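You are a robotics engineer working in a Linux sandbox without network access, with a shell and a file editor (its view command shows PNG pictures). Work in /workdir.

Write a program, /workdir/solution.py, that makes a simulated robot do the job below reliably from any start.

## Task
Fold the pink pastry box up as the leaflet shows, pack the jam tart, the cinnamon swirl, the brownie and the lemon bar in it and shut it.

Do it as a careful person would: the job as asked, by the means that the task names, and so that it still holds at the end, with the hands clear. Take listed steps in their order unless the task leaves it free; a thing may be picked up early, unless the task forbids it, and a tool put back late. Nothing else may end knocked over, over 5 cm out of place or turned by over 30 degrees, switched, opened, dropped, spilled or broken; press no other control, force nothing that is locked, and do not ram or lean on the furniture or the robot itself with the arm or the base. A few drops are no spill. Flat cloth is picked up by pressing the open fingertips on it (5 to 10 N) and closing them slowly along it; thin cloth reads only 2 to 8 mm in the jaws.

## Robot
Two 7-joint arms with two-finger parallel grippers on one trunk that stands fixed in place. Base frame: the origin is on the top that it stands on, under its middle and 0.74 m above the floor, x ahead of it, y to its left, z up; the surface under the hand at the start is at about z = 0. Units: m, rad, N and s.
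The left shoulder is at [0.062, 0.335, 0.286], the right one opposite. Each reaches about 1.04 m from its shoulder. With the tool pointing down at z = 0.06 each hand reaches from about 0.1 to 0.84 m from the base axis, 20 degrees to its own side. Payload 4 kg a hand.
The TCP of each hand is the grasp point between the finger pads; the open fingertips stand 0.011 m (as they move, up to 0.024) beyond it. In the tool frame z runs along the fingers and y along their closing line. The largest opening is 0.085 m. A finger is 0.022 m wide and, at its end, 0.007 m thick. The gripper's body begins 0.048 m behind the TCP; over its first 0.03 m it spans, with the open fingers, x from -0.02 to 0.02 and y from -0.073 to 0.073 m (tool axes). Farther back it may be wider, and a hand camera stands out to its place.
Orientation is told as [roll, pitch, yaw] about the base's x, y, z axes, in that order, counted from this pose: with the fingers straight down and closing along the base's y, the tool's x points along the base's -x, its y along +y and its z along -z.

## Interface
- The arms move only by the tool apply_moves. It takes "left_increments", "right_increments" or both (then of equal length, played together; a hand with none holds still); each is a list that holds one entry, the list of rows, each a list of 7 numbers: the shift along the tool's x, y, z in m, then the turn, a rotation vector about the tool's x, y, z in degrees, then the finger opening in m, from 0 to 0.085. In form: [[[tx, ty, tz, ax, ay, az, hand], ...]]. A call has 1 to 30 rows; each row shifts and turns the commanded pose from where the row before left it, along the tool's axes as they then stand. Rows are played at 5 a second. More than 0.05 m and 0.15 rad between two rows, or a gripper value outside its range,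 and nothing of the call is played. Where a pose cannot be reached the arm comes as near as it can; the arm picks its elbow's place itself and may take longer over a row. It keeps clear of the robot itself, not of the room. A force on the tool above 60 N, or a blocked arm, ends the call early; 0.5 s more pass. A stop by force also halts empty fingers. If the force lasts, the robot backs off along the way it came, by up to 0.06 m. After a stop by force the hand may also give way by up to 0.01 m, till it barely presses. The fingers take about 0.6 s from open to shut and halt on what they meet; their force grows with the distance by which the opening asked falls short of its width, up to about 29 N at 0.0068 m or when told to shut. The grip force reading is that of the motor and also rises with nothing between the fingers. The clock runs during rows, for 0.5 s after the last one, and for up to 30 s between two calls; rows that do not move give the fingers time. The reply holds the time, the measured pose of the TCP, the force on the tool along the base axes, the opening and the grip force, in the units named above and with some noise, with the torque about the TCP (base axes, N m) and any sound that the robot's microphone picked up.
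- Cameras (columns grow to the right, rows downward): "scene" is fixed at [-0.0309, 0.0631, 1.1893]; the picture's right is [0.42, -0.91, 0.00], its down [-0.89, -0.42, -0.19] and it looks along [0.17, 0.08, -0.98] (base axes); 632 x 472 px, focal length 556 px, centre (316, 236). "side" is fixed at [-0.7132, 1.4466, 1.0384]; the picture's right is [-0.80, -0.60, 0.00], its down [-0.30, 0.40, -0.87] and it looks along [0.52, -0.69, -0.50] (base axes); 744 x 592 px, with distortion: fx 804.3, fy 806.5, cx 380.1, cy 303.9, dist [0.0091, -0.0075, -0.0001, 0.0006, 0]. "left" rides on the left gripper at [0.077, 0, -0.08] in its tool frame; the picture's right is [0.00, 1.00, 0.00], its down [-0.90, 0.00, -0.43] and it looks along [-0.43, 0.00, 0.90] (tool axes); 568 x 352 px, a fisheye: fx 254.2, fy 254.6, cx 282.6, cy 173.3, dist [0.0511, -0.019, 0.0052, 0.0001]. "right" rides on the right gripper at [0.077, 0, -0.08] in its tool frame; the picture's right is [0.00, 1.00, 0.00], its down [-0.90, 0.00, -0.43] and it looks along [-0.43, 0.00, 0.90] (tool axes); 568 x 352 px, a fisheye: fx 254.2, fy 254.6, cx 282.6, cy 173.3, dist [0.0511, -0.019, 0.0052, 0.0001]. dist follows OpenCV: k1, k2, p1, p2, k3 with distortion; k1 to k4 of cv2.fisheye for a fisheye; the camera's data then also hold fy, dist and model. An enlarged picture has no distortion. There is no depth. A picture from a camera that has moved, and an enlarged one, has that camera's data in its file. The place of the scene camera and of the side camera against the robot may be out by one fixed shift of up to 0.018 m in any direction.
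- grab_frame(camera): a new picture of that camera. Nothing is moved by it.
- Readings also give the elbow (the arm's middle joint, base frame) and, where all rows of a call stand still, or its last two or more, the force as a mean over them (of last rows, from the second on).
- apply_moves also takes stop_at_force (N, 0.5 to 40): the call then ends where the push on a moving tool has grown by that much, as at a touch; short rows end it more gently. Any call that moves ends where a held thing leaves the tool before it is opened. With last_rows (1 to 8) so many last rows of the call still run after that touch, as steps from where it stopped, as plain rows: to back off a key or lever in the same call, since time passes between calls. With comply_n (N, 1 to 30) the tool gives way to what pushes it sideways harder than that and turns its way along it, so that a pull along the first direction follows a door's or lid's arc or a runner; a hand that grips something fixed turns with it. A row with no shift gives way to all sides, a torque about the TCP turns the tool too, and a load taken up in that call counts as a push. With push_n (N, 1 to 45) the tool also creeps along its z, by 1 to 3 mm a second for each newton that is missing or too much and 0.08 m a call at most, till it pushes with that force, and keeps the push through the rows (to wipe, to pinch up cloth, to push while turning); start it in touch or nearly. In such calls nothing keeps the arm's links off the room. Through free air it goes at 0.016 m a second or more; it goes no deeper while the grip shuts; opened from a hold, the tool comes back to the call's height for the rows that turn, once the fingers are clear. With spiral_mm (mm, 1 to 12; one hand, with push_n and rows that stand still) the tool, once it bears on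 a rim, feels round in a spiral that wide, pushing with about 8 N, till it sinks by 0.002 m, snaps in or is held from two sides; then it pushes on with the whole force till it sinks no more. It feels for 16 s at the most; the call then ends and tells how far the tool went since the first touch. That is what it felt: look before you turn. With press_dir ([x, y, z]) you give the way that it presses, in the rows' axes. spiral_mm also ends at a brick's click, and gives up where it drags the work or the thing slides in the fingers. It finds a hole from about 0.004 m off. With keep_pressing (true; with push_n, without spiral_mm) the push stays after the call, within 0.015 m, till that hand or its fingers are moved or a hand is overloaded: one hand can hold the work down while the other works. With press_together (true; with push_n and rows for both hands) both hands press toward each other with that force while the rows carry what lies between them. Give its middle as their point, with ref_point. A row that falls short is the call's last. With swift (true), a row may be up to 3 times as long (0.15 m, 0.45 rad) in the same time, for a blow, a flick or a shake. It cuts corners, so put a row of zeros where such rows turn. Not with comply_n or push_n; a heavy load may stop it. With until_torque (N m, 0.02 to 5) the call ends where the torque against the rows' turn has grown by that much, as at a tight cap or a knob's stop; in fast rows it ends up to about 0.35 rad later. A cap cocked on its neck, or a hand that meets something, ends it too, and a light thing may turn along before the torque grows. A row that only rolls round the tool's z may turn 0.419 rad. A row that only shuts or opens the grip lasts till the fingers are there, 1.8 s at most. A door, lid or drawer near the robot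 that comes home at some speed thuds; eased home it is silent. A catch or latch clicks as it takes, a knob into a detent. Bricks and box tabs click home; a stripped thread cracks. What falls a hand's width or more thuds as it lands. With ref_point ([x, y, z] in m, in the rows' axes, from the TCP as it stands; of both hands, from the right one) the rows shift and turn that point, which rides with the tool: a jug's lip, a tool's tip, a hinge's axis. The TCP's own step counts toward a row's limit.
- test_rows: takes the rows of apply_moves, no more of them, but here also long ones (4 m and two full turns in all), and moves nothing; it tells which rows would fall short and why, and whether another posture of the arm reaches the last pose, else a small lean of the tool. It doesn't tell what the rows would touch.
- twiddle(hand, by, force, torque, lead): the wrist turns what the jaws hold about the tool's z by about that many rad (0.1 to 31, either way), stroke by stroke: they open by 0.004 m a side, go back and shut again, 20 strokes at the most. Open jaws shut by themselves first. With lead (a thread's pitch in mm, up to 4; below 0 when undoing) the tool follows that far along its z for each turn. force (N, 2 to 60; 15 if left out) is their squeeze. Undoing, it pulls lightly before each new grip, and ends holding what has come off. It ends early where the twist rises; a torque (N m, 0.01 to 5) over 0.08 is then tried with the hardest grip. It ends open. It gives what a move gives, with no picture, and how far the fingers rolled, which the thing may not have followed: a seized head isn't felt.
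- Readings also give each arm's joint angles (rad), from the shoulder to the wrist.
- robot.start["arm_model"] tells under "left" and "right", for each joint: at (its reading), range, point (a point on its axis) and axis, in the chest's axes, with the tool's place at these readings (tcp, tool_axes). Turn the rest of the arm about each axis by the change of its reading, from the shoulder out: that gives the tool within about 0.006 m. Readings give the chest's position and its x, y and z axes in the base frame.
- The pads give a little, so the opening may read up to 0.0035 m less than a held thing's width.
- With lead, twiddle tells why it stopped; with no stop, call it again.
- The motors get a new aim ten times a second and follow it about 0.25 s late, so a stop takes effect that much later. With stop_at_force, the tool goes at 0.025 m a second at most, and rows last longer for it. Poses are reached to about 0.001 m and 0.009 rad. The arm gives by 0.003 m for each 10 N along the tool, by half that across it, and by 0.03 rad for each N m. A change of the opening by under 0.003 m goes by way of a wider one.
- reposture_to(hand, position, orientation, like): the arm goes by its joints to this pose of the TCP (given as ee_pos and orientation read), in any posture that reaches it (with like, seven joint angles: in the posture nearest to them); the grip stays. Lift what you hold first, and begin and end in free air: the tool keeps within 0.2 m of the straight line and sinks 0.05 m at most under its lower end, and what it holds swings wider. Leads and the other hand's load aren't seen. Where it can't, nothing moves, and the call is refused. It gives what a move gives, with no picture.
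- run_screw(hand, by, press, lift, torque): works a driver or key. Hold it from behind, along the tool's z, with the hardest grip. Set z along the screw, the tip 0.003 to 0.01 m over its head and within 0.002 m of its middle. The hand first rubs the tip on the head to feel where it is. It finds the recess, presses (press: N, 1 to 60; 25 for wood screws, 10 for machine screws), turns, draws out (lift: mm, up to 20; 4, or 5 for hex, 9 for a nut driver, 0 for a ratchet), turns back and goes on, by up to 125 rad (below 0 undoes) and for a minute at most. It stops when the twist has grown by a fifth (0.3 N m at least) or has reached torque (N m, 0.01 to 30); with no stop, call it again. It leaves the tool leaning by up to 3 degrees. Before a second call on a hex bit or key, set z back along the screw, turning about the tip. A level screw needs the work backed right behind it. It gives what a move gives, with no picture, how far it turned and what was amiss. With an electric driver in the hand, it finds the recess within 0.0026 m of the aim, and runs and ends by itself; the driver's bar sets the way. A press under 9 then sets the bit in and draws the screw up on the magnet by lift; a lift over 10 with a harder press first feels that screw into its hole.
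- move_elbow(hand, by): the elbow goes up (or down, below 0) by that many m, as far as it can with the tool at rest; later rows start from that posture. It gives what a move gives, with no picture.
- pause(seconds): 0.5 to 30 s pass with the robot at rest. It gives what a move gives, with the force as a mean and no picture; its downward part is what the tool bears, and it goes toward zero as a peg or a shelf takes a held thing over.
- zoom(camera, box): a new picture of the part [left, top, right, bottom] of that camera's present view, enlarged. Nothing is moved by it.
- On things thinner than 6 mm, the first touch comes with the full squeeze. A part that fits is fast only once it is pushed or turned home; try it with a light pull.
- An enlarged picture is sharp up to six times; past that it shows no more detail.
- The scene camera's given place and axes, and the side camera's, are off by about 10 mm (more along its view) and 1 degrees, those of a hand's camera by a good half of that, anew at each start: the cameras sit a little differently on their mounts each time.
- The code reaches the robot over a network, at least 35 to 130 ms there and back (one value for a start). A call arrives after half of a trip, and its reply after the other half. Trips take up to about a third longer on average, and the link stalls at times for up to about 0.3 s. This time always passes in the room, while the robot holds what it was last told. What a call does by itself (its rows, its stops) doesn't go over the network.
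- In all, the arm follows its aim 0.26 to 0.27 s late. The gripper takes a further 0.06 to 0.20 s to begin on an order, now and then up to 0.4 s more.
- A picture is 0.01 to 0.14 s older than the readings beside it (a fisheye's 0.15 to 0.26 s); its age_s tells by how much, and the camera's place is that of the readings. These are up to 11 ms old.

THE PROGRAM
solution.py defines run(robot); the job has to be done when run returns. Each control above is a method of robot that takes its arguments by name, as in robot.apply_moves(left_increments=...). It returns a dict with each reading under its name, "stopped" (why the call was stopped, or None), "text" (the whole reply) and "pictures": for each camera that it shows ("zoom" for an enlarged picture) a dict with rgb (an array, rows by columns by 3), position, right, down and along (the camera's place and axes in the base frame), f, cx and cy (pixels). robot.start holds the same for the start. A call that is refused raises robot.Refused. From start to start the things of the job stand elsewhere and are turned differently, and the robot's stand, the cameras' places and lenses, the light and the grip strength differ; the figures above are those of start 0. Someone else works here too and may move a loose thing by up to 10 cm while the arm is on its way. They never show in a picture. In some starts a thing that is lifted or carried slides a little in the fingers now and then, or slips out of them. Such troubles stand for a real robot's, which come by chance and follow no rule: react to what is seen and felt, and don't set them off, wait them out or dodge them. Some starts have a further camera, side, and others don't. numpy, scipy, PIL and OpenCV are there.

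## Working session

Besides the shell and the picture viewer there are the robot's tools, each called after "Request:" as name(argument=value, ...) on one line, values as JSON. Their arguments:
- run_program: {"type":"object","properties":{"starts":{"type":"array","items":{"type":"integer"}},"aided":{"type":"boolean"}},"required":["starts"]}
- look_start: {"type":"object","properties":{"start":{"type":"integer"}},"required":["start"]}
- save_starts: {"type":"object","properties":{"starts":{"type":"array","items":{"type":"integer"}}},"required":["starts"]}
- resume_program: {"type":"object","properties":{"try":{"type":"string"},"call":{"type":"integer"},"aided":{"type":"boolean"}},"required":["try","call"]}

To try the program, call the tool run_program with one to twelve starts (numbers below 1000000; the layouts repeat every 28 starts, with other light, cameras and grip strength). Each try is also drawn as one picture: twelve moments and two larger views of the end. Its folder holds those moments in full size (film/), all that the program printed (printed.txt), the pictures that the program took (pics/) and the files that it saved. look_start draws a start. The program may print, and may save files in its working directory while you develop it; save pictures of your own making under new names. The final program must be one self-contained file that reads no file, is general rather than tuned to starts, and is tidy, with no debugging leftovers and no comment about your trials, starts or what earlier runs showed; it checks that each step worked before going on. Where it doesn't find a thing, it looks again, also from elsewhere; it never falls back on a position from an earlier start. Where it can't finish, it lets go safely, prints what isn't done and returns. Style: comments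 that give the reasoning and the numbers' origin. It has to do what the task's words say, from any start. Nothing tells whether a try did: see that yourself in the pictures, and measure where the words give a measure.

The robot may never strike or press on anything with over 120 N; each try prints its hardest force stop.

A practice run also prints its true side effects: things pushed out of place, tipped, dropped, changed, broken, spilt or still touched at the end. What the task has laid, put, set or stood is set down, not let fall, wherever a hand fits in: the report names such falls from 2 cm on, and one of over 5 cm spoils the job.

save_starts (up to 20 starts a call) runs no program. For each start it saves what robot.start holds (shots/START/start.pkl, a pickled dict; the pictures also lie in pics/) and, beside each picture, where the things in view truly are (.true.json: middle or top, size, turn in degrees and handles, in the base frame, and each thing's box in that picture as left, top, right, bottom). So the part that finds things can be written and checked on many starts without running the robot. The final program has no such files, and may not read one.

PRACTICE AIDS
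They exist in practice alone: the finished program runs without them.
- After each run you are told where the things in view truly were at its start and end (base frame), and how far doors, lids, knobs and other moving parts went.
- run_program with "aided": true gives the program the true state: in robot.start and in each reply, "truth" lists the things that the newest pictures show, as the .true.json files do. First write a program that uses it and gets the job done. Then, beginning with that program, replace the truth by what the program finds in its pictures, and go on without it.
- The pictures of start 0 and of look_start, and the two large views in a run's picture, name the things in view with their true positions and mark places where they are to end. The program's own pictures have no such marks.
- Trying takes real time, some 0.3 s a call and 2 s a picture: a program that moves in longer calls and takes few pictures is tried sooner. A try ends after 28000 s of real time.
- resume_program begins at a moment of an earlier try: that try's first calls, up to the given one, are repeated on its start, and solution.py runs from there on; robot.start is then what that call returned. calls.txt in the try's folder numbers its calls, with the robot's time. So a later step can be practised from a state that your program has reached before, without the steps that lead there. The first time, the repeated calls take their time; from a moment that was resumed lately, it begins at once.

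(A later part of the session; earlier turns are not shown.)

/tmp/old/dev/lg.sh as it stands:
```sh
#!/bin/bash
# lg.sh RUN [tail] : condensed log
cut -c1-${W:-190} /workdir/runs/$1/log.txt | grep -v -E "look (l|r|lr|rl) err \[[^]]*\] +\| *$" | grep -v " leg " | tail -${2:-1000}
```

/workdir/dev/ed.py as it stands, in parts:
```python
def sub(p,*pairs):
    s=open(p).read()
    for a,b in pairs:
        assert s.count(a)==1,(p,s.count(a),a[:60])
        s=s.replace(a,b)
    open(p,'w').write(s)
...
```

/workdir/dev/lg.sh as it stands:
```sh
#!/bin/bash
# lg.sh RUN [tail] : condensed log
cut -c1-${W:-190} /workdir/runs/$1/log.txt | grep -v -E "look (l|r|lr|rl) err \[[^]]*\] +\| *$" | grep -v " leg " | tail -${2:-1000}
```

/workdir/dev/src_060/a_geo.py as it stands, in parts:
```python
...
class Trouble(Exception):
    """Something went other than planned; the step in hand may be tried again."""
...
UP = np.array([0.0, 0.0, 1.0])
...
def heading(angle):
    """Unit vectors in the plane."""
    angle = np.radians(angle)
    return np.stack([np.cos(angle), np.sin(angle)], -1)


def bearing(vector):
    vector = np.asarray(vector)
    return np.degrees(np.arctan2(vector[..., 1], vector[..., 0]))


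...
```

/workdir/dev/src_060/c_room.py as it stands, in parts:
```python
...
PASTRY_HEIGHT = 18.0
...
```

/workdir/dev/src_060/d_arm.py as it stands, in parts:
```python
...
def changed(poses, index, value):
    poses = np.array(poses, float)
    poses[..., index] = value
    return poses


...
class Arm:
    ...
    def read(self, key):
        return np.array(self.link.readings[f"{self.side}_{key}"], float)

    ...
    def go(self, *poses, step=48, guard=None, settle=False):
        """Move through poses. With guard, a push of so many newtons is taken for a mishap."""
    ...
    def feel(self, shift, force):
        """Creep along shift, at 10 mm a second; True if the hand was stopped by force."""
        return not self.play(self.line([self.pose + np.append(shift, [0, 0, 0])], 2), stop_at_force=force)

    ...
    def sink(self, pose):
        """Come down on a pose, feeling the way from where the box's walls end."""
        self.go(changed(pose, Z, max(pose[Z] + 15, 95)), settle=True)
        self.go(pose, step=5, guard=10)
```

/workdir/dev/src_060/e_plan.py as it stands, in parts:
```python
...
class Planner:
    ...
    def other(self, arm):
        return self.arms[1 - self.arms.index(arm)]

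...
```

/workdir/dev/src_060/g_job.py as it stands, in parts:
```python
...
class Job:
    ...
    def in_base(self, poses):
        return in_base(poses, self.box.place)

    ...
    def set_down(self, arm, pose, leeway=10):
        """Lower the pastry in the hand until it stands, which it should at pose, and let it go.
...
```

```bash
cd /workdir; cat src/g_job.py
```

```text
# ---------------------------------------------------------------------------- the job

class Job:
    TRIES = 6
    DRAG_FORCE = 12
    # Overlapping views of the table in the arms' reach, from opposed yaws so that they also
    # calibrate the cameras. The first two draw the hands back from the wall, not yet mapped.
    SURVEY = [("right", 280, -330, 70), ("left", 260, 110, 10), ("right", 400, -230, 180),
              ("right", 280, -420, 280), ("left", 400, 100, 180), ("left", 300, 150, 270)]

    # What has been handled since the box was last inspected: the spot from above which it is
    # best seen, the panel, and the fold angles that may have come of it.
    NO_DOUBT = ((0, 40), "base", [{}])

    def __init__(self, robot):
        self.link = Link(robot)
        self.arms = [Arm(self.link, side) for side in SHOULDERS]
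        self.room, self.box = Room(), Tracker()
        self.planner = Planner(self.room, self.box, self.arms)
        self.hover_height = self.planner.hover_height
        self.pastries = order_of_packing()
        self.doubt = self.NO_DOUBT

    # -- moving the hands

    def in_base(self, poses):
        return in_base(poses, self.box.place)

    def move(self, arm, poses, **how):
        arm.go(*self.in_base(poses), **how)

    def hover(self, pose):
        """The pose, in the base frame, above a pose of the box frame."""
        return changed(self.in_base(pose), Z, self.hover_height())

    def descend(self, arm, pose):
        arm.sink(self.in_base(pose))

    def swing(self, arm, out, radius, first, last, force, step, force_angle):
        """Go on along an arc whose radius has risen from out by first degrees, pushing along it."""
        def spoke(angle):
            return np.array([out, UP]).T @ heading(angle)

        angles = np.linspace(first, last, int(np.radians(abs(last - first)) * radius / step) + 2)
        path = [arm.pose + np.append(radius * (spoke(a) - spoke(first)), np.zeros(3)) for a in angles[1:]]
        if not arm.play(path, push=force * spoke(force_angle)):
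            raise Trouble(f"the {arm.side} hand was stopped on its arc")

    def travel(self, arm, goal, make_room=True):
        other = self.planner.other(arm)
        crowded = make_room and gap_between(arm.balls(goal), other.present_balls()) < 25
        route = None if crowded else self.planner.hand_route(arm, goal)
        if route is None and make_room:
            self.park(other)
            route = self.planner.hand_route(arm, goal)
        if route is None:
            raise OutOfReach(f"the {arm.side} hand has no clear way")
        arm.go(*route, settle=True)
        arm.straighten(roomy=goal[Z] >= HIGH and not arm.load and arm.slack(goal, self.room)[2] > 110)

    def park(self, arm):
        """Put a hand up and out to its own side, where the other arm never needs to be."""
        aside = np.array([240, 120 * np.sign(arm.shoulder[1])])
        yaw = bearing(aside) + np.clip(arm.roll(arm.pose), 60, 300)
        self.travel(arm, np.array([*(arm.shoulder[:2] + aside), HIGH + 80, yaw, 0, arm.pose[GRIP]]), make_room=False)

    def clear_way(self, arm, poses):
        """Park the other hand if it is near the poses that this one is about to go through."""
        other = self.planner.other(arm)
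        if gap_between(arm.balls(poses), other.present_balls()).min() < 40:
            self.park(other)

    def set_down(self, arm, pose, leeway=10):
        """Lower the pastry in the hand until it stands, which it should at pose, and let it go.
        It may have slid down in the fingers by the leeway; anything higher is an obstacle."""
        arm.sink(changed(pose, Z, pose[Z] + PASTRY_HEIGHT + 6))
        for _ in range(4):
            if arm.pose[Z] > pose[Z] + 1:
                arm.feel(UP * (pose[Z] - 2 - arm.pose[Z]), 2.5)
        if arm.pose[Z] > pose[Z] + leeway:
            raise Trouble("the pastry has landed on something")
        arm.unload()
        arm.set_jaws(min(85, arm.jaws() + 6))
        arm.rise(self.hover_height())

    def put_back(self, arm):
        """Return the pastry in a hand to where it was taken, or else lower it where it is."""
        take = arm.load.taken
        with contextlib.suppress(Trouble):
            arm.rise(self.hover_height())
            self.travel(arm, changed(take, Z, self.hover_height()))
            self.set_down(arm, take, PASTRY_HEIGHT)
        if arm.load:
            arm.unload()
            arm.feel(UP * (take[Z] - SLATE_TOP - arm.pose[Z]), 4)

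    def let_go(self):
        """Get both hands off the box, whatever they were doing."""
        for arm in self.arms:
            with contextlib.suppress(Trouble):
                if arm.load:
                    self.put_back(arm)
                if arm.jaws() > 0.9 and arm.read("gripper_force") > 3:
                    arm.set_jaws(min(85, arm.jaws() + 20))
        for arm in sorted(self.arms, key=lambda arm: -arm.pose[Z]):
            with contextlib.suppress(Trouble):
                arm.rise(max(self.hover_height(), arm.pose[Z] + 50 * (arm.pose[Z] < 250)))
        self.box.expect_angles({"base": 0}, 0.01)

    # -- looking

    def view(self, arm):
        picture = self.link.call("grab_frame", camera=arm.side)["pictures"][arm.side]
        return View(picture, arm.side, self.box.mount(arm.side), laden=any(a.load for a in self.arms))

    def views_of(self, spot, target, height):
        """Pictures from above spot, for as long as they are asked for: first from height, then
        from higher up and from other sides."""
        used = []
        for height in (height, HIGH, HIGH, HIGH):
            arm, pose = self.planner.viewpoint(spot, target, height, used)
            self.travel(arm, pose)
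            used.append(pose)
            yield self.view(arm)

    def survey(self):
        """Map the table, and find the blank, the slate and the pastries. If something is not
        found, the pictures are taken again from farther out, and then from farther in."""
        for arm in self.arms:
            arm.rise(Room.CLUTTER_HEIGHT + 50)
            arm.straighten(roomy=False)
        views = []
        for outward in (0, 140, -70):
            for side, x, y, yaw in self.SURVEY:
                arm, y = self.arms[list(SHOULDERS).index(side)], y + outward * np.sign(y)
                if not arm.sighted:
                    # The other hand stands in, as far across as it reaches.
                    arm, y = self.planner.other(arm), np.clip(y, -130, 130)
                with contextlib.suppress(Trouble):
                    self.travel(arm, np.array([x, y, HIGH, yaw, 0, 0.0]))
                    views.append(self.view(arm))
            if views and self.box.explain(views, search=(Room.GRID, np.arange(-180, 180, 4))):
                if self.room.learn(views, [placed(piece.corners, self.box.place) for piece in PIECES]):
                    for pastry in self.pastries:
                        pastry.locate(views, self.room.slate, 100, SLATE_TOP, cell=2)
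                    return
        print("The blank or the slate is not in sight.")
        raise GiveUp

    def find_slate(self):
        for view in self.views_of(self.room.slate, self.room.slate, 260):
            if self.room.measure_slate([view]):
                for pastry in self.pastries:
                    pastry.seen = pastry.locate([view], self.room.slate, 100, SLATE_TOP, cell=2)
                return
        raise Trouble("the slate is not in sight")

    def look(self, *arms):
        """Measure the box again from where the hands are. Returns how far it has moved."""
        before, views = self.box.place, [self.view(arm) for arm in arms if arm.sighted]
        if views and not self.box.explain(views):
            raise Trouble("the box is not as it was")
        return length((self.box.place - before)[:2])

    def found_in(self, views):
        """Whether pictures show the box as it may be, in its place or else, by the last, somewhere near."""
        x, y, yaw = self.box.place
        near = (Map((x - 420, y - 420), (x + 420, y + 420), 4), yaw + np.arange(-60, 61, 4))
        return self.box.explain(views, self.doubt[2]) or self.box.explain(views[-1:], self.doubt[2], near)

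    def inspect(self):
        """Find out where the box is and how far it is folded. One picture is believed only if it
        plainly shows what was hoped for; two folds can have the same outline from one place."""
        vantage, panel, outcomes = self.doubt
        self.box.expect_place(self.box.place, 3)
        before, views = copy.deepcopy(self.box), []
        hoped = outcomes[0].get(panel, self.box.angle(panel))
        spot, target = (placed(point, self.box.place) for point in (vantage, PIECES[INDEX[panel]].corners[:2].mean(0)))
        for view in self.views_of(spot, target, self.hover_height() + 30):
            views.append(view)
            self.box.become(before)
            if self.found_in(views):
                if len(views) > 1 or (self.box.spread(panel) < 4 and abs(self.box.angle(panel) - hoped) < 12):
                    return
        raise Trouble("the box is not in sight")

    # -- moving the box

    def stand_on_blank(self, arm, pose):
        self.travel(arm, changed(pose, Z, HOVER))
        arm.go(changed(pose, Z, pose[Z] + 14), settle=True)
        arm.touch_down(CARD)
        arm.press(self.DRAG_FORCE, keep=True)

    def free_blank(self, origins):
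        """The slate may lie on the blank's edge, and is too heavy for the card to be drawn from
        under it. origins holds the slate's first place for as long as that is so."""
        def caught():
            return self.planner.off_slate(border_points(self.box.place, self.box.angles)) < 1

        if caught():
            arm, poses = self.planner.shove(origins[0])
            self.stand_on_blank(arm, poses[0])
            for change in np.diff(poses, axis=0):
                arm.play([arm.pose + change] * 2, push=-self.DRAG_FORCE * UP)
            arm.go(arm.pose + (0, 0, 6, 0, 0, -8))
            arm.rise(HOVER)
            self.find_slate()
            self.inspect()
            if caught():
                raise Trouble("the slate still lies on the blank")
        origins.clear()

    def drag(self, route):
        """A fingertip grips the card a little better than the table does."""
        arm, (start, end) = self.planner.stroke(route)
        self.clear_way(arm, np.linspace(start, end, 5))
        self.stand_on_blank(arm, start)
        shift = changed(end - start, Z, 0)
        arm.play(arm.line([arm.pose + shift], 8), push=-self.DRAG_FORCE * UP)
        arm.rise(HOVER + 50)
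        self.box.expect_place(self.box.place + np.append(0.8 * shift[:2], 0), 12)
        if not (arm.sighted and self.found_in([self.view(arm)])):
            self.inspect()

    def carry(self, route):
        arm, grip, places = self.planner.leg(route)
        self.clear_way(arm, in_base(grip, places))
        self.travel(arm, self.hover(grip))
        if self.look(arm) > 10:
            return
        self.descend(arm, grip)
        arm.set_jaws(0)
        if not 0.9 < arm.jaws() < 9:
            raise Trouble("no wall is between the fingers")
        arm.go(*in_base(changed(grip, GRIP, 0), places[1:]), step=12, settle=True)
        arm.set_jaws(grip[GRIP])
        arm.rise(self.hover_height())
        self.box.expect_place(places[-1], 3)
        self.look(arm)

    def bring_box(self, options):
        """Slide the box to a place where one of the options can be done, and return that one
        with its run of holds."""
        for _ in range(14):
            option, holds, route = self.planner.choose(options)
            if len(route) == 1:
                return option, holds
            (self.carry if self.planner.grips() else self.drag)(route)
        raise Trouble("the box does not follow the hand")

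    # -- the steps

    def pin(self, holder, hold, fold):
        """Stand the holder's fingertip on the card, and leave it pressing."""
        self.descend(holder, hold + np.append(5 * UP, np.zeros(3)))
        for _ in range(2):
            holder.press(fold.HOLD_FORCE, keep=True)
            if abs(holder.pose[Z] - hold[Z]) < 3:
                break
        else:
            raise Trouble("the holder has not landed where it should")
        if fold.pins_lid:
            self.box.expect_angles({"base": self.box.angle("back wall")}, 2)
        # The push can drag the box along by 2 or 3 mm.
        self.box.expect_place(self.box.place, 2)

    def fold(self, folds):
        """Try one of the folds, and take it off the list if it has come out well."""
        if not any(fold.done(self) for fold in folds):
            option, holds = self.bring_box([option for fold in folds for option in fold.options(self)])
            worker, holder, hold = option.arm, self.planner.other(option.arm), holds[1]
            fold, path = option.tag
            self.travel(holder, self.hover(hold))
            if gap_between(worker.balls(self.hover(path[0])), holder.present_balls()) < 0:
                raise OutOfReach("the hands are in each other's way")
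            self.travel(worker, self.hover(path[0]), make_room=False)
            if self.look(worker, holder) > 12:
                return
            self.pin(holder, hold, fold)
            if self.look(worker, holder) > 8:
                raise Trouble("the box has slid under the holder")
            worker.rehearse(self.in_base(path[:fold.REHEARSED]))
            self.doubt = (fold.vantage, fold.panel, fold.outcomes(self.box))
            fold.perform(self, holder, worker, path)
            self.box.expect_angles(fold.result, 5)
            for arm in (worker, holder):
                arm.rise(self.hover_height())
            self.box.expect_angles({"base": 0}, 0.01)
            self.inspect()
            if not fold.done(self):
                fold.try_harder(self.box)
                raise Trouble(f"the {fold.panel} stands at only {self.box.angle(fold.panel):.0f} degrees")
        self.doubt = self.NO_DOUBT
        folds[:] = [fold for fold in folds if not fold.done(self)]

    def surroundings(self, pastry):
        others = [other for other in self.pastries if other is not pastry and other.place is not None]
        return Surroundings(pastry, others, self.planner)

    def find_pastry(self, pastry):
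        """Look for it where it was last known to be, then on the slate, then in the box."""
        for spot in [spot for spot in (pastry.place, self.room.slate, self.box.place) if spot is not None]:
            for view in itertools.islice(self.views_of(spot, spot, 260), 2):
                self.room.measure_slate([view])
                if pastry.locate([view], spot, 150, SLATE_TOP, cell=2):
                    pastry.locate([view], pastry.place, 15, self.surroundings(pastry).foot)
                    return
        raise Trouble(f"the {pastry.name} is not in sight")

    def pick(self, pastry, arm, take):
        """Pick a pastry up, about as planned in take. A hand that cannot see has the other look."""
        planned, width = pastry.place, take[GRIP]
        pastry.missed.append((arm, take))
        take = changed(take, GRIP, width + Surroundings.SPARE)
        if not arm.sighted:
            self.find_pastry(pastry)
        self.travel(arm, changed(take, Z, self.hover_height()))
        there = not arm.sighted or pastry.locate([self.view(arm)], planned, 25, pastry.foot)
        pastry.seen = False
        if not there or length((pastry.place - planned)[:2]) > 15:
            raise Trouble(f"the {pastry.name} is not where it was")
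        take[:2] += (pastry.place - planned)[:2]
        if not pastry.round:
            take[YAW] += wrap(2 * (pastry.place - planned)[2]) / 2
        arm.sink(take)
        # Asking for 4 mm less than its width squeezes it with 6 to 11 N.
        arm.set_jaws(width - 4)
        arm.go(arm.pose, settle=True)
        if abs(arm.jaws() - width) > 2.8:
            raise Trouble(f"the {pastry.name} is not between the fingers")
        arm.load, pastry.taken, pastry.missed = pastry, arm.pose, []
        arm.rise(self.hover_height())

    def rescue(self, pastry):
        """A pastry that lies tilted, on the card or hard by the robot cannot be gripped so that it
        fits its slot. It is first taken, by whatever grasp there is, to where it lies flat and free."""
        arm, take, put = self.surroundings(pastry).into_the_open()
        self.pick(pastry, arm, take)
        put[YAW:] = arm.pose[YAW:]
        self.travel(arm, changed(put, Z, self.hover_height()))
        self.set_down(arm, put, np.inf)
        self.inspect()
        self.find_pastry(pastry)

    def place(self, pastry):
        option, _ = self.bring_box(list(self.surroundings(pastry).into_slot()))
        arm = option.arm
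        self.pick(pastry, arm, option.tag)
        put = changed(option.poses[0], GRIP, arm.pose[GRIP])
        self.travel(arm, self.hover(put))
        if self.look(arm) > 10:
            raise Trouble("the box has been moved")
        self.set_down(arm, self.in_base(put))
        # The hand has felt it stand there, which holds unless a picture shows it elsewhere.
        pastry.place, view = pastry.slot_in(self.box), self.view(arm)
        if not self.box.explain([view]):
            self.inspect()
        pastry.locate([view], pastry.place, 30, CARD)
        if pastry.misfit(self.box) > 12:
            raise Trouble(f"the {pastry.name} has missed its slot")

    def pack(self, pastries):
        """Put the first of the pastries in its slot, and take it off the list."""
        pastry = pastries[0]
        for packed in set(self.pastries) - set(pastries):
            packed.place, packed.foot = packed.slot_in(self.box), CARD
        # A pastry that falls on the lid presses it to the table: the tray rears up, or the back crease opens.
        wall = self.box.angle("back wall")
        self.doubt = ((0, 100), "base", [{"base": a, "back wall": b} for a, b in ((0, wall), (wall, wall), (0, 2))])
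        if not pastry.seen:
            self.find_pastry(pastry)
        if pastry.misfit(self.box) > 5:
            around = self.surroundings(pastry)
            if not (around.flat and list(around.grasps())):
                self.rescue(pastry)
            self.box.expect_angles({"base": 0}, 0.01)
            self.room.move_slate(self.room.slate, [stray.place for stray in pastries if stray.foot == 0])
            self.place(pastry)
        self.doubt = self.NO_DOUBT
        pastries.remove(pastry)

    def attempt(self, what, step, items):
        """Call step until it has worked off all the items, each within so many tries."""
        self.planner.failed.clear()
        failures, lost, cramped = 0, False, False
        while items:
            try:
                if cramped:
                    for arm in self.arms:
                        self.park(arm)
                if lost:
                    self.inspect()
                count, lost, cramped = len(items), False, False
                step(items)
                failures *= len(items) == count
            except Trouble as trouble:
                failures, lost, cramped = failures + 1, True, isinstance(trouble, OutOfReach)
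                print(f"While trying to {what}: {trouble}.")
                self.let_go()
                if failures == self.TRIES:
                    raise GiveUp from trouble
                if failures > (1 if cramped else 2):
                    self.planner.failed.append(self.box.place)

    def run(self):
        steps = [(what, self.fold, folds) for what, folds in leaflet_steps()]
        steps += [("pack the pastries", self.pack, list(self.pastries)),
                  ("get under the lid", self.fold, [LiftLid()]), ("shut the lid", self.fold, [Shut()])]
        try:
            self.survey()
            steps.insert(0, ("free the blank", self.free_blank, [self.room.slate]))
            while steps:
                self.attempt(*steps[0])
                steps.pop(0)
            print("The box is folded, packed and shut.")
        except (GiveUp, Trouble):
            print("Not done: " + "; ".join(step[0] for step in steps) + ".")
        self.let_go()


def run(robot):
    Job(robot).run()
```

```bash
cd /workdir; W=170 dev/lg.sh 060_start152 | grep -n -B14 -A14 "landed on something" | cut -c1-200
```

```text
39-[749 #326] == fold the lid's wings real 987
40-[749 #326] choose right wing l [180.   0.] hold [-58.5 186.5  45.   12. ] [505.  -18.7  80.6] -> stay (0.2s)
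41-[813 #355]   INSPECT r err [-0.2  1.5  0. ] | Rbe=88 Lbe=88 B=12 Rw=88 Fl=44 | 
42-[813 #355] choose left wing r [360.   0.] hold [ 47. 190. 180.  12.] [503.5 -18.   81. ] -> stay (6.5s)
43-[882 #385]   INSPECT l err [ 0.1  1.7 -0. ] | Rbe=88 Lbe=88 B=12 Rw=88 Fl=44 | 
44-[882 #385] == fold the lid's flap real 1173
45-[882 #385] choose flap l [270.   0.] hold [ -3.5 136.5  45.   12. ] [503.4 -17.6  81. ] -> stay (0.0s)
46-[936 #407]   INSPECT r err [-0.5  1.2 -0.1] | Rbe=88 Lbe=88 B=12 Rw=88 Fl=71 | 
47-[936 #407] == pack the pastries real 1245
48-[936 #407] choose take [ 208.  -277.    39.1  234.     0.    40. ] l [-15.   0.] hold None [503.7 -18.3  80.9] -> stay (0.0s)
49-[951 #412]   locate brownie True err [ 1.  1. -1.] true [ 208. -279.   58.] 0.017 0
50-[981 #428]   locate brownie True err [ 0.3 -0.1  1. ] true [ 517.  -59. -115.] 0.011 0
51-[981 #428] choose take [ 258.  -213.    39.8  150.     0.    34. ] l [-15.   0.] hold None [506.6 -18.3  80.8] -> stay (0.0s)
52-[987 #430]   locate lemon bar True err [0. 0. 0.] true [ 260. -215.  -30.] 0.017 0
53:[1010 #443] PRINT While trying to pack the pastries: the pastry has landed on something.
54-[1032 #454]   INSPECT l err [ 1.  -0.9 -0.1] | Rbe=88 Lbe=88 B=12 Rw=88 Fl=71 | 
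55-[1039 #456]   locate lemon bar True err [-1.6  1.5  0. ] true [ 259. -217.  -30.] 0.017 0
56-[1039 #456]   locate lemon bar True err [-0.6  0.5  0. ] true [ 259. -217.  -30.] 0.017 0
57-[1039 #456] choose take [ 258.4 -216.5   39.8  150.     0.    34. ] l [-15.   0.] hold None [508.1 -18.1  80.9] -> stay (0.0s)
58-[1046 #458]   locate lemon bar True err [0.4 0.5 0. ] true [ 259. -217.  -30.] 0.017 0
59-[1074 #474]   locate lemon bar True err [1.5 1.5 3. ] true [ 524.   -3. -114.] 0.011 0
60-[1074 #474] choose take [ 330.  -275.    37.6    0.     0.    50. ] l [100.   0.] hold None [507.3 -18.   81.1] -> stay (0.0s)
61-[1080 #477]   locate cinnamon swirl True err [-1.  1.  0.] true [ 330. -275.   90.] 0.017 0
62-[1109 #493]   locate cinnamon swirl True err [0.3 0.2 0. ] true [471. -39. -90.] 0.011 0
63-[1109 #493] choose take [ 280.5 -336.7   36.8  240.    14.    51. ] l [43. 14.] hold None [508.  -18.6  81. ] -> stay (0.0s)
64-[1112 #495]   locate jam tart True err [0. 0. 0.] true [ 278. -342.   50.] 0.017 0
65-[1136 #508]   locate jam tart True err [-1.1  1.6  0. ] true [485.  19. -66.] 0.011 0
66-[1136 #508] == get under the lid real 1456
67-[1136 #508] == shut the lid real 1456
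```

```bash
cd /workdir; W=170 dev/lg.sh 060_start163 | grep -n -B14 -A30 "landed on something" | cut -c1-200; cat dev/x_drop.py; cat dev/vb.sh
```

```text
46-[834 #361] choose right wing l [180.   0.] hold [-55. 185.  90.  12.] [411.3  -7.4  36.4] -> stay (0.2s)
47-[907 #392]   INSPECT r err [-0.5 -0.7  0.4] | B=13 Fl=42 | 
48-[907 #392] choose left wing r [360.   0.] hold [ 47. 190. 180.  12.] [411.   -7.8  36.4] -> stay (0.0s)
49-[973 #422]   INSPECT l err [0.2 1.3 0.2] | B=13 Lw=88 Fl=42 | 
50-[973 #422] == fold the lid's flap real 1385
51-[973 #422] choose flap l [270.   0.] hold [ -0. 135.  90.  12.] [410.4  -5.8  36.2] -> [430.4 -45.8   6.2] (3.4s)
52-[1000 #434] choose flap l [270.   0.] hold [ -0. 135.  90.  12.] [428.5 -43.9   6.8] -> stay (0.0s)
53-[1051 #454]   INSPECT r err [-0.9  0.6  0.2] | B=13 Lw=88 Fl=69 | 
54-[1051 #454] == pack the pastries real 1471
55-[1051 #454] choose take [ 192.  -181.    39.1  144.     0.    40. ] l [165.   0.] hold None [428.  -43.5   6.2] -> stay (0.0s)
56-[1062 #458]   locate brownie True err [-1.  0.  3.] true [ 193. -182.  144.] 0.017 0
57-[1088 #474]   locate brownie True err [-1.2 -0.7  3. ] true [389. -61. 171.] 0.011 0
58-[1088 #474] choose take [ 132.  -127.    39.8   54.     0.    34. ] l [-15.   0.] hold None [427.4 -44.2   6.3] -> stay (0.0s)
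59-[1096 #477]   locate lemon bar True err [ 1.  2. -2.] true [ 132. -126.   56.] 0.017 0
60:[1119 #491] PRINT While trying to pack the pastries: the pastry has landed on something.
61-[1142 #502]   INSPECT l err [-0.6  1.3  0.3] | B=13 Lw=88 Fl=69 | 
62-[1148 #504]   locate lemon bar True err [ 0.  -0.5  0. ] true [ 131. -129.   54.] 0.017 0
63-[1148 #504]   locate lemon bar True err [0.  0.5 0. ] true [ 131. -129.   54.] 0.017 0
64-[1148 #504] choose take [ 131.  -128.5   39.8   54.     0.    34. ] l [-15.   0.] hold None [428.2 -42.8   6.3] -> stay (0.0s)
65-[1154 #506]   locate lemon bar True err [1.  1.5 0. ] true [ 131. -129.   54.] 0.017 0
66:[1176 #519] PRINT While trying to pack the pastries: the pastry has landed on something.
67-[1198 #530]   INSPECT l err [-0.5  1.1  0.3] | B=13 Lw=88 Fl=69 | 
68-[1205 #532]   locate lemon bar True err [0.6 1.2 0. ] true [ 134. -129.   54.] 0.017 0
69-[1205 #532]   locate lemon bar True err [-0.4  0.2  0. ] true [ 134. -129.   54.] 0.017 0
70-[1205 #532] choose take [ 133.6 -128.8   39.8   54.     0.    34. ] l [-15.   0.] hold None [428.4 -43.    6.3] -> stay (0.0s)
71-[1211 #534]   locate lemon bar True err [0.6 1.2 0. ] true [ 134. -129.   54.] 0.017 0
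72:[1232 #547] PRINT While trying to pack the pastries: the pastry has landed on something.
73-[1255 #558]   INSPECT l err [-0.6  0.8  0.4] | B=13 Lw=88 Fl=69 | 
74-[1261 #560]   locate lemon bar True err [-2.  -0.8  0. ] true [ 137. -129.   54.] 0.017 0
75-[1261 #560]   locate lemon bar True err [-1.   0.2  0. ] true [ 137. -129.   54.] 0.017 0
76-[1261 #560] choose take [ 136.  -128.8   39.8   54.     0.    34. ] l [165.   0.] hold None [428.3 -43.3   6.4] -> [388.3  16.7  -3.6] (3.7s)
77-[1280 #566]    MOVED brownie [389. -60.  11.] -> [347.   8.  11.] 160.0 0
78-[1283 #569] choose take [ 136.  -128.8   39.8   54.     0.    34. ] l [165.   0.] hold None [388.5  17.3  -3.4] -> stay (0.0s)
79-[1286 #571]   locate lemon bar True err [-1.   1.2  0. ] true [ 137. -129.   54.] 0.017 0
80-[1310 #584]   locate lemon bar True err [ 2.  -0.9  4. ] true [401.  -2. 161.] 0.011 0
81-[1310 #584] choose take [196.  -57.   37.6   0.    0.   50. ] l [100.   0.] hold None [386.8  15.9  -4. ] -> stay (0.0s)
82-[1318 #586]   locate cinnamon swirl True err [-2.  1.  0.] true [197. -61. 176.] 0.017 0
83-[1343 #602]   locate cinnamon swirl True err [-2.  0.  0.] true [364.  51. -89.] 0.011 0
84-[1343 #602] choose take [ 258.  -117.    37.5    0.     0.    51. ] l [43.  0.] hold None [387.6  15.   -4. ] -> stay (0.0s)
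85-[1348 #604]   locate jam tart True err [0. 1. 0.] true [ 260. -117.  136.] 0.017 0
86-[1369 #617]   locate jam tart True err [0.4 1.1 0. ] true [423.  41. 175.] 0.011 0
87-[1369 #617] == get under the lid real 1911
88-[1369 #617] == shut the lid real 1911
89-[1369 #617] choose lid l [-90.  12.] hold [ -0.  -77.7  90.   12. ] [387.2  15.4  -4. ] -> [407.2 -24.6  -4. ] (3.4s)
90-[1383 #623]    MOVED jam tart [423.  41.  11.] -> [442.   0.  11.] 174.0 0
91-[1383 #623]    MOVED cinnamon swirl [364.  51.  11.] -> [382.  11.  11.] -89.0 0
92-[1383 #623]    MOVED brownie [347.   7.  11.] -> [365. -34.  11.] 159.0 0
93-[1383 #623]    MOVED lemon bar [401.  -2.  11.] -> [419. -42.  11.] 160.0 0
94-[1386 #626] choose lid l [-90.  12.] hold [ -0.  -77.7  90.   12. ] [406.6 -25.1  -4.4] -> stay (0.0s)
95-[1456 #656]   INSPECT l err [-0.3 -0.6 -0.1] | B=88 L=93 Lw=88 Fl=87 | 
96-[1456 #656] PRINT The box is folded, packed and shut.
97-[1460 #658] END real 2060
98-[1460 #658] B=88 L=93 Lw=88 Fl=87 {'brownie': ([-40.0, -12.0, 11.0], 0), 'lemon bar': ([14.0, -17.0, 11.0], 0), 'cinnamon swirl': ([-26.0, 33.0, 11.0], 0), 'jam tart': ([

# development only: let each pastry fall once, to exercise the recovery
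_pick = Job.pick
_DROPPED = set()


def pick(self, pastry, arm, take):
    _pick(self, pastry, arm, take)
    if pastry.name in _DROPPED:
        return
    _DROPPED.add(pastry.name)
    rng = np.random.default_rng(int(abs(self.link.robot.start["left_ee_pos"][0]) * 1e4))
    kind = rng.permutation(["beside", "in", "lid", "edge"])[len(_DROPPED) - 1]
    if kind == "edge":
        way = (self.box.place - self.room.slate)[:2]
        spots = placed(np.array([(0, 103), (0, -103), (93, 0), (-93, 0)]), self.room.slate)
        spot = spots[length(spots - self.box.place[:2]).argmin()]
    else:
        spots = placed(np.array({"beside": [(116, 10), (-116, 10), (0, -102), (114, 190), (-114, 190)], "in": [(40, 25)], "lid": [(10, 185)]}[kind]), self.box.place)
        spot = spots[length(spots - arm.pose[:2]).argmin()]
    try:
        self.travel(arm, np.array([*spot, *arm.pose[2:]]))
    except OutOfReach:
        return
    log("DROP", kind, pastry.name, spot)
    arm.unload()
    arm.set_jaws(min(85, arm.jaws() + 20))
    raise Trouble("test drop")


Job.pick = pick
_Sinit = Surroundings.__init__


def _sinit(self, pastry, *a):
    _Sinit(self, pastry, *a)
    if not self.flat or self.foot != 8:
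        log("   lie", pastry.name, self.flat, round(float(self.foot), 1))


Surroundings.__init__ = _sinit
#!/bin/bash
awk -v a=$2 -v b=$3 '{n=substr($1,2)+0} n>=a&&n<=b' /workdir/runs/$1/verbose.txt | sed -E 's/ \|.*//; s/ +/ /g; s/\[ /[/g' | ( [ -n "$4" ] && sed -E "s/ ($4)=-?[0-9]+//g" || cat ) | cut -c1-150
```

```bash
cd /workdir; dev/vb.sh 060_start163 1085 1125 | head -60; ls runs/060_start163 | head; sed -n 485,493p runs/060_start163/calls.txt | cut -c1-400
```

```text
calls.txt
film
film.png
joints.pkl
log.txt
pics
printed.txt
records.pkl
room.pkl
solution.py
485 1110.3 s grab_frame
486 1111.9 s apply_moves
487 1114.1 s apply_moves
488 1115.9 s apply_moves
489 1117.0 s apply_moves
490 1118.2 s apply_moves
491 1119.4 s apply_moves
492 1121.0 s apply_moves
493 1123.8 s apply_moves
```

```bash
cd /workdir; cat dev/hooks.py | head -150; grep -l "landed on something" runs/05*/log.txt runs/05*/printed.txt runs/04*/log.txt 2>/dev/null
```

```text
# ============================ development hooks (never part of the final program)
import pickle as _pk, time as _tm, traceback as _tb, os as _os
np.set_printoptions(precision=1, suppress=True, linewidth=220)
_LOG = open("log.txt", "w")
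_T0 = _tm.time()
TRUTH = {}
_print = print
FRESH = set()
_S = {"clock": 0, "n": 0}
_SHORT = dict(zip(NAMES, "b Rs Ls Rfe Lfe F T I Rbe Lbe B L Rw Lw Fl".split()))
_TN = {"right wing": "right lid wing", "left wing": "left lid wing", "flap": "lid flap"}
USE_TRUTH = globals().get("USE_TRUTH", False)
TRIES = globals().get("TRIES")
if TRIES:
    Job.TRIES = TRIES
STOP_AFTER = globals().get("STOP_AFTER")


def log(*a):
    _print(f"[{_S['clock']:.0f} #{_S['n']}]", *a, file=_LOG, flush=True)


def print_(*a, _p=print):
    log("PRINT", *a)


def _take(r):
    _S["clock"] = r.get("clock", _S["clock"])
    if r.get("truth"):
        FRESH.clear()
    for t in r.get("truth") or []:
        TRUTH[t["name"]] = t
        FRESH.add(t["name"])


def true_state():
    b = TRUTH.get("pink pastry box")
    if not b:
        return None
    ang = [b["tilt"]] + [TRUTH.get("pink pastry box " + _TN.get(n, n), {}).get("now", 0) for n in NAMES[1:]]
    return np.array([b["centre"][0] * 1000, b["centre"][1] * 1000, b["yaw"]]), np.array(ang, float)


def angs(a, skip=(0, 90)):
    return " ".join(f"{_SHORT[n]}={x:.0f}" for n, x in zip(NAMES, a) if min(abs(x - s) for s in skip) > 1.6)


_call = Link.call


_VER = open("verbose.txt", "w")
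_JOINTS = open("joints.pkl", "wb")


def call(self, control, **kw):
    r = _call(self, control, **kw)
    _S["n"] += 1
    _take(r)
    if control == "test_rows":
        if "every row" not in r["text"]:
            log("   TEST", r["text"][:400].replace("\n", " | "))
        return r
    for l in r.get("text", "").split("\n"):
        if any(w in l for w in ("out of reach", "passed its limit", "blocked", "left the", "slip", "heard")) and not l.startswith("truth") and control != "move_elbow":
            log("   TXT", l[:230])
    job = _S.get("job")
    if control != "grab_frame" and job:
        t = true_state() or (job.box.place, job.box.angles)
        _pk.dump((_S["n"], {k: r[k] for k in r if k.startswith(("left_", "right_"))}), _JOINTS)
        _JOINTS.flush()
        for arm in job.arms:
            if f"{arm.side}_increments" in kw or kw.get("hand") == arm.side or (control == "pause" and arm is _S.get("last")):
                _S["last"] = arm
                ax = Rotation.from_euler("xyz", arm.read("orientation")).as_matrix() * [-1, 1, -1]
                tip = 1000 * arm.read("ee_pos") + ax[:, 2] * overhang(arm.jaws())
                _print(f"#{_S['n']} {_S['clock']:.0f}", _tb.extract_stack()[-4].name[:9], arm.side[0], local(tip, t[0]), "F", turned(arm.read("force"), -t[0][2]),
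                       f"g {arm.jaws():.1f}/{float(arm.read('gripper_force')):.0f}",
                       angs(t[1]) if t[1].round().tolist() != _S.get("ang") else "", "STOP" if r["stopped"] else "",
                       "|", (1000 * arm.read("ee_pos")).round().astype(int), "q", np.degrees(arm.read("joint angles")).round().astype(int), file=_VER, flush=True)
                _S["ang"] = t[1].round().tolist()
    for name, t in TRUTH.items():
        if name in FRESH and ("pink" not in name or name == "pink pastry box") and "centre" in t:
            c, old = np.array(t["centre"]) * 1000, _S.get("pos " + name)
            held = job and (any(a.load for a in job.arms) or (name == "pink pastry box" and any(f.name in ("carry", "drag") for f in _tb.extract_stack()[-8:])))
            if old is not None and length((c - old)[:2]) > 8 and not held:
                log("   MOVED", name, old, "->", c, t.get("yaw"), t.get("tilt"))
            _S["pos " + name] = c
    return r


Link.call = call
_view = Job.view
RECORDS = open("records.pkl", "wb")


def view(self, arm):
    v = _view(self, arm)
    p = dict(v.picture)
    p["rgb"] = cv2.imencode(".png", np.asarray(p["rgb"]))[1]
    _pk.dump(dict(picture=p, side=arm.side, state=self.box.state.copy(), cover=self.box.cover.copy(), loose=self.box.loose.copy(), laden=v.laden, doubt=self.doubt,
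                  truth=true_state(), things={k: TRUTH[k] for k in TRUTH if "pink" not in k}, n=_S["n"], tag=_S.get("tag"), pose=arm.pose.copy(),
                  caller=[f.name for f in _tb.extract_stack()[-6:-1]]), RECORDS)
    RECORDS.flush()
    return v


Job.view = view
_explain = Tracker.explain
_belied = Tracker._belied


def explain(self, views, guesses=({},), search=None):
    r = _explain(self, views, guesses, search)
    t = true_state()
    head = "  " + ("look" if len(guesses) == 1 else "INSPECT") + ("-search" if search else "") + " " + "".join(v.side[0] for v in views)
    bel = [round(float(_belied(self, v))) for v in views]
    head += ("" if r else " FAILED") + (f" bel {bel}" if max(bel) > 3 else "")
    if t is None:
        log(head, self.place, angs(self.angles))
        return r
    e = self.place - t[0]
    e[2] = wrap(e[2])
    e[:2] = turned(e[:2], -t[0][2])
    d = self.angles - t[1]
    fresh = ["pink pastry box " + _TN.get(n, n) in FRESH for n in NAMES]
    log(head, "err", e, ("| " + angs(t[1])) if len(guesses) > 1 else "", "|", " ".join(f"{_SHORT[n]}{x:+.0f}" for n, x, f in zip(NAMES, d, fresh) if abs(x) > 4 and f))
    return r


Tracker.explain = explain


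def _wrap_log(cls, name, show):
    old = getattr(cls, name)

    def new(self, *a, **k):
        t = _tm.process_time()
        r = old(self, *a, **k)
        log(show(self, a, r), f"({_tm.process_time() - t:.1f}s)")
        return r
    setattr(cls, name, new)


def _opt(self, a, r):
    o, h, route = r
    tag = o.tag[0].panel if isinstance(o.tag, tuple) else f"take {o.tag}"
    _S["tag"] = tag
    return f"choose {tag} {o.arm.side[0]} {o.poses[1][3:5]} hold {None if h is None else h[1][[0, 1, 3, 4]]} {route[0]} -> {route[-1] if len(route) > 1 else 'stay'}"
runs/053_start84/log.txt
runs/049_start64/log.txt
```

```bash
cd /workdir; for r in "060_start163 472 492" "060_start163 512 520" "060_start163 576 585" "060_start152 436 444" "060_start152 466 474"; do set -- $r; echo "-- $r"; dev/vb.sh $1 $2 $3; done
```

```text
-- 060_start163 472 492
#472 1086 set_down l [-42.7 -11.8 12.8] F [-0.1 0.5 -0.4] g 46.4/0 
#473 1088 rise l [-42. -11.9 128.1] F [-0.2 -0.3 -0.1] g 46.4/0 
#475 1094 travel l [-307.2 -51.6 130.9] F [0.1 -0.6 -0.3] g 49.1/0 
#476 1096 pick l [-307.2 -51.5 131.1] F [-0.5 -0.8 -0.1] g 49.1/0 
#478 1099 sink l [-302.4 -49. 73.6] F [-0.4 0.2 -0.1] g 49.1/0 
#479 1102 sink l [-300.8 -47.9 19.1] F [0.5 -0.4 -0.5] g 49.1/0 
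#480 1103 pick l [-300.8 -48. 17.1] F [-1. -1.8 0.2] g 33.1/9 
#481 1105 pick l [-300.8 -47.9 17.1] F [0.7 -0.1 -0.2] g 33.1/9 
#482 1106 rise l [-300.9 -48.4 125. ] F [0.5 0.9 -0.3] g 33.1/9 
#483 1109 travel l [12.1 -11.8 128. ] F [-0.4 0.6 -1.1] g 33.1/9 
#484 1110 place l [12. -11.9 128.1] F [0.2 0.2 -1.3] g 33.1/10 
#486 1112 sink l [17. -16.3 72.5] F [0.1 0.2 0.4] g 33.1/9 
#487 1114 sink l [13.6 -14.1 35.7] F [-0.1 0.4 -0.2] g 33.1/9 
#488 1116 set_down l [14. -14.4 28. ] F [0.3 -0.2 -1.1] g 33.1/9 STOP
#489 1117 set_down l [13.6 -14.6 27.9] F [0.3 -0. 2.1] g 33.1/10 STOP
#490 1118 set_down l [13.8 -14.5 27.6] F [-0.2 -0.1 -0.9] g 33.1/9 STOP
#491 1119 set_down l [14.1 -14.5 27.2] F [-0. -0.1 -0.4] g 32.7/10 STOP
#492 1121 rise l [13.9 -13.9 127.1] F [0.5 -0.2 0.4] g 32.7/9 
-- 060_start163 512 520
#512 1167 travel l [16.1 -14.8 126.9] F [-0.5 0.4 -0.3] g 32.7/12 
#514 1169 sink l [13.4 -13.4 72.3] F [0.5 0.1 -0.4] g 32.7/11 
#515 1171 sink l [13.8 -13.6 34.9] F [-0.3 -0.3 -0.3] g 32.7/12 
#516 1173 set_down l [14.3 -14.1 28.8] F [-0.4 0. 0.4] g 32.7/12 STOP
#517 1174 set_down l [14.5 -14. 28.8] F [0.6 0.2 -0.4] g 32.7/12 STOP
#518 1175 set_down l [14.3 -13.8 28.7] F [0.5 0.3 0.5] g 32.7/11 STOP
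#519 1176 set_down l [14.8 -13.9 28.8] F [0.3 0.4 0.6] g 32.7/11 STOP
#520 1178 rise l [12.9 -14.4 126.2] F [-0.9 0.2 0. ] g 32.7/11 
-- 060_start163 576 585
#576 1296 rise l [-243.9 -161.9 126.2] F [0.6 -0.4 -0.5] g 33.1/9 
#577 1300 travel l [14.1 -15. 129. ] F [0. -0.5 -0.3] g 33.1/9 
#579 1302 sink l [12.8 -15.5 71.2] F [-0.1 -0.2 0.2] g 33.1/9 
#580 1304 sink l [12.6 -17.6 33.2] F [0.7 0.4 -0.3] g 33.1/9 
#581 1307 set_down l [13.3 -17.8 11.1] F [0.2 0.7 0.6] g 33.1/9 STOP
#582 1309 set_down l [14.6 -15.3 11.9] F [-0.5 0.4 0.2] g 39.2/0 
#583 1310 rise l [13.8 -14.9 127.6] F [0.4 0.7 -0.6] g 39.8/0 
#585 1318 travel l [-186.2 -86.5 132.8] F [-0.5 0.4 0.3] g 66.4/0 
-- 060_start152 436 444
#436 1001 travel l [21. -12.4 127.1] F [-0.4 0. -0.2] g 32.9/8 
#438 1003 sink l [14. -13.8 70.5] F [0. 0. 0.4] g 32.9/8 
#439 1005 sink l [14.3 -12.3 33.7] F [-0.3 -0.2 -1. ] g 32.9/8 
#440 1006 set_down l [14.2 -12.8 31.3] F [0.1 1.2 0.5] g 32.9/8 STOP
#441 1008 set_down l [14.3 -12.6 31.3] F [0.9 -0.3 0.5] g 33.2/8 STOP
#442 1009 set_down l [14.3 -12.8 31.2] F [-0.2 -0.1 0.8] g 33.2/8 STOP
#443 1010 set_down l [14. -13. 31.] F [-0.5 0. -0.6] g 33.2/8 STOP
#444 1012 rise l [13.4 -12.3 126.4] F [0.7 -0.6 -0.5] g 32.6/8 
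-- 060_start152 466 474
#466 1062 sink l [15.1 -16.8 69.1] F [0.1 -0.7 -0.5] g 32.7/8 
#467 1064 sink l [20.8 -14.5 34.8] F [0.5 -0.3 0.2] g 32.7/8 
#468 1067 set_down l [19.6 -15.3 11.8] F [0.7 -0.5 0.4] g 32.7/8 STOP
#469 1068 set_down l [19.5 -15.8 11.7] F [-0. -0.4 0.3] g 32.7/8 STOP
#470 1069 set_down l [19.8 -15. 11.7] F [0. -0.3 0.9] g 32.7/8 STOP
#471 1070 set_down l [19.8 -14.9 11.7] F [0.3 0. 0.2] g 32.7/8 STOP
#472 1072 set_down l [19.8 -14.4 13. ] F [-0.6 0. 0.3] g 38.5/0 
#473 1074 rise l [17.2 -13.8 129.9] F [-0.4 0.3 0.2] g 38.5/0 
```

```bash
cd /workdir; ls dev; for f in runs/05[3-9]*/log.txt runs/060*/log.txt; do tail -1 $f | grep -o "{.*" | sed -E "s/'[a-z ]+': //g; s/\.0//g; s/, 11\], 0\)/]/g" | sed "s|^|${f:5:12} |"; done
```

```text
bel.py
build.sh
corners.py
e1.py
e10.py
e11.py
e12.py
e13.py
e14.py
e15.py
e16.py
e17.py
e18.py
e19.py
e2.py
e3.py
e3a.py
e4.py
e5.py
e6.py
e7.py
e8.py
e9.py
ed.py
gaps.py
hooks.py
kin.py
last.sh
layout.py
layout2.py
lg.sh
lib.py
lib0.py
lib1.py
looks.py
mk.sh
mock.py
mock_extra.py
mockall.sh
mont.py
p1.py
pcol.py
plan_at.py
ploc.py
post.py
probe_state.py
rb_stats.py
recs.py
replay.py
rooms.py
rooms0.pkl
s1.py
show.sh
shut_stats.py
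solution_056.py
src_044
src_050
src_054
src_055
src_056
src_060
sum.sh
vb.sh
vis.py
x1.py
x2.py
x_drop.py
053_start32/ {([-44, -13, 11], 180), ([12, -12], ([-24, 32], ([35, 31]}
053_start34/ {([-40, -11], ([88, 168, 13], 14), ([141, 208, 17], 0), ([179, 283, 17], 0)}
053_start37/ {([281, -152, 17], 0), ([204, -121, 17], 0), ([242, -37, 17], 0), ([320, -68, 17], 0)}
053_start38/ {([291, 24, 17], 0), ([233, -35, 17], 0), ([169, 31, 17], 0), ([226, 93, 17], 0)}
053_start39/ {([-45, -15], ([15, -17], ([-26, 32], ([31, 24]}
053_start40/ {([10, 178], ([-244, -9, 17], 0), ([-177, -72, 17], 0), ([-230, -137, 17], 0)}
053_start41/ {([-44, -11], ([222, 389, 17], 0), ([154, 327, 17], 0), ([94, 385, 17], 0)}
053_start84/ {([-45, -13], ([17, -14], ([-23, 28], ([38, 28]}
054_start34/ {([-42, -11], ([15, -14], ([-24, 31], ([180, 259, 17], 0)}
054_start37/ {([-44, -11], ([16, -15], ([-22, 31], ([37, 31]}
054_start38/ {([-44, -14], ([16, -17], ([-23, 31], ([34, 28]}
054_start42/ {([-44, -13], ([12, -15], ([-28, 35], ([35, 30]}
054_start43/ {([-45, -11], ([16, -14], ([-22, 34], ([38, 30]}
054_start55/ {([-48, -11], ([15, -15], ([-23, 31], ([37, 30]}
055_start44/ {([-44, -12], ([15, -15], ([-26, 34], ([33, 28]}
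055_start45/ {([-42, -15], ([17, -14], ([-25, 35], ([37, 30]}
055_start46/ {([-40, -14], ([16, -16], ([-24, 32], ([35, 28]}
055_start48/ {([-43, -12], ([15, -15], ([-25, 35], ([35, 31]}
055_start49/ {([-41, -13], ([16, -17], ([-26, 34], ([36, 28]}
055_start50/ {([-42, -13], ([15, -17], ([-24, 36], ([37, 30]}
055_start51/ {([-38, -13], ([16, -17], ([-25, 36], ([35, 28]}
055_start52/ {([-44, -11], ([17, -17], ([-25, 37], ([36, 30]}
055_start53/ {([-41, -15], ([18, -16], ([-24, 33], ([32, 28]}
055_start54/ {([-44, -15], ([14, -16], ([-23, 31], ([36, 27]}
057_start117 {([-42, -14], ([16, -15], ([-27, 33], ([31, 24]}
057_start119 {([-237, 69, 17], 0), ([-312, 103, 17], 0), ([-272, 185, 17], 0), ([-196, 154, 17], 0)}
060_start115 {([-43, -12], ([12, -13], ([-26, 33], ([35, 34]}
060_start119 {([-48, -10], ([19, -13], ([-23, 37], ([36, 30]}
060_start145 {([-44, -12], ([13, -17], ([-26, 36], ([30, 27]}
060_start149 {([-43, -14], ([12, -15], ([-25, 36], ([32, 27]}
060_start152 {([-38, -17], ([19, -16], ([-25, 32], ([33, 28]}
060_start153 {([-45, -12], ([14, -16], ([-25, 32], ([35, 30]}
060_start159 {([-45, -10], ([17, -17], ([-26, 34], ([33, 31]}
060_start163 {([-40, -12], ([14, -17], ([-26, 33], ([33, 26]}
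```

```bash
cd /workdir; cat dev/layout2.py
```

```text
import numpy as np, itertools
from scipy.optimize import minimize
rng=np.random.default_rng(0)
# shapes as (centre, angle, half a (closing dir), half b, radius)
items={'tart':(0,0,25.5),'swirl':(0,0,25),'brownie':(20,25,0),'lemon':(17,27,0)}
D=np.stack([np.cos(np.linspace(0,2*np.pi,72,endpoint=False)),np.sin(np.linspace(0,2*np.pi,72,endpoint=False))],1)
def sup(s,d):
    c,a,ha,hb,r=s;e=np.array([np.cos(a),np.sin(a)]);f=np.array([-e[1],e[0]])
    return d@c+ha*abs(d@e)+hb*abs(d@f)+r
def gap(s,t):
    d=np.vstack([D]+[k*np.array([[np.cos(x[1]),np.sin(x[1])],[-np.sin(x[1]),np.cos(x[1])]]) for x in(s,t) for k in(1,-1)])
    return np.max(-sup(t,-d)-sup(s,d))
W=np.array([[1,0],[-1,0],[0,1],[0,-1.]])
def cons(x,order,out):
    S=[];g=[]
    for i,n in enumerate(order):
        c=x[3*i:3*i+2]*30;a=x[3*i+2];ha,hb,r=items[n];s=(c,a,ha,hb,r);w=ha+r
        g+=list(np.array([77,77,64,43])-sup(s,W))
        F=(c,a,w+2.5+out,12,0);g+=list(np.array([80,80,90,61])-sup(F,W));g+=[gap(F,(np.array([k*54,66.]),0,30,2,0)) for k in(1,-1)]
        for t in S: g+=[gap(s,t),gap((c,a,w+2.5+13,7,0),t),gap((c,a,w+2.5+6.5,11,0),t)]
        S.append(s)
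    return np.array(g)

for out in(20,25):
  best=[]
  for order,P in ((('lemon','brownie','tart','swirl'),[[-44,-14,90],[15,-15,90],[-30,35,0],[30,35,-30]]),(('lemon','brownie','swirl','tart'),[[-44,-14,90],[15,-15,90],[-30,35,0],[30,35,-30]]),
     (('brownie','lemon','swirl','tart'),[[-46,-14,90],[15,-15,90],[-30,35,0],[30,35,-30]]),(('lemon','swirl','brownie','tart'),[[-44,-14,90],[-30,35,0],[15,-15,90],[30,35,-30]])):
    for k in range(4):
        x=np.r_[((np.array(P)+rng.normal(0,[3,3,10],(4,3))*(k>0))/[30,30,57.3]).ravel(),0]
        r=minimize(lambda x:-x[-1],x,constraints={'type':'ineq','fun':lambda x:cons(x,order,out)-x[-1]},method='SLSQP',options={'maxiter':50})
        best.append((cons(r.x,order,out).min(),order,r.x))
  best.sort(key=lambda b:-b[0])
  for m,o,x in best[:4]: print(out,round(m,1),[(n,round(x[3*i]*30),round(x[3*i+1]*30),round(np.degrees(x[3*i+2])%180)) for i,n in enumerate(o)])
```

```bash
cd /workdir; cat > /tmp/e.py <<'EOF'
exec(open('dev/ed.py').read())
sub('src/g_job.py',
('''    def set_down(self, arm, pose, leeway=10):
        """Lower the pastry in the hand until it stands, which it should at pose, and let it go.
        It may have slid down in the fingers by the leeway; anything higher is an obstacle."""
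        arm.sink(changed(pose, Z, pose[Z] + PASTRY_HEIGHT + 6))
        for _ in range(4):
            if arm.pose[Z] > pose[Z] + 1:
                arm.feel(UP * (pose[Z] - 2 - arm.pose[Z]), 2.5)
        if arm.pose[Z] > pose[Z] + leeway:
            raise Trouble("the pastry has landed on something")
''','''    def set_down(self, arm, poses, leeway=10):
        """Lower the pastry in the hand until it stands, which it should at one of poses, and let it
        go. It may have slid down in the fingers by the leeway; anything higher is an obstacle."""
        for pose in poses:
            arm.sink(changed(pose, Z, pose[Z] + PASTRY_HEIGHT + 6))
            for _ in range(4):
                if arm.pose[Z] > pose[Z] + 1:
                    arm.feel(UP * (pose[Z] - 2 - arm.pose[Z]), 2.5)
            if arm.pose[Z] < pose[Z] + leeway:
                break
        else:
            raise Trouble("the pastry has landed on something")
'''),
('self.set_down(arm, take, PASTRY_HEIGHT)','self.set_down(arm, [take], PASTRY_HEIGHT)'),
('self.set_down(arm, put, np.inf)','self.set_down(arm, [put], np.inf)'),
('''        self.set_down(arm, self.in_base(put))
''','''        # The slots leave 4 to 5 mm between pastries. One that meets a neighbour's top is tried farther off.
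        packed = self.pastries[:self.pastries.index(pastry)]
        away = np.append(heading(bearing(sum((pastry.slot - other.slot for other in packed), 0 * UP))), np.zeros(4))
        self.set_down(arm, self.in_base(put + np.outer((0, 3, 6), away)))
'''))
sub('src/b_view.py',)
EOF
python3 /tmp/e.py; dev/build.sh final; awk 'length>120 {print FILENAME": "FNR": "$0}' src/*.py
```

```text
2138 solution.py
src/c_room.py: 76:         slate, scores = grid.match([SLATE], self.slate[2] + np.arange(-30, 31, 1.5), [(evidence, -6, 0), (-evidence, 0, 6)])
src/d_arm.py: 171:         gaps += [(length(balls - shoulder) - RADII - SHOULDER_RADIUS)[..., HAND].min(-1) for shoulder in SHOULDERS.values()]
src/e_plan.py: 262:             options.append((strain(arm.slack(poses, self.room).min(0), self.COMFORT) + offline + abs(u) / 5, arm, poses))
src/e_plan.py: 314:             heights = np.maximum(heights, (other.foot + PASTRY_HEIGHT) * grid.drawn([placed(other.outline, other.place)]))
src/f_folds.py: 365:         return PushUp(holds_at((-55 * sign, 190), (-42 * sign, 190)), (77.6 * sign, 200), 90 - 90 * sign, 45.4, {f"{name} wing": 90}, 83)
```

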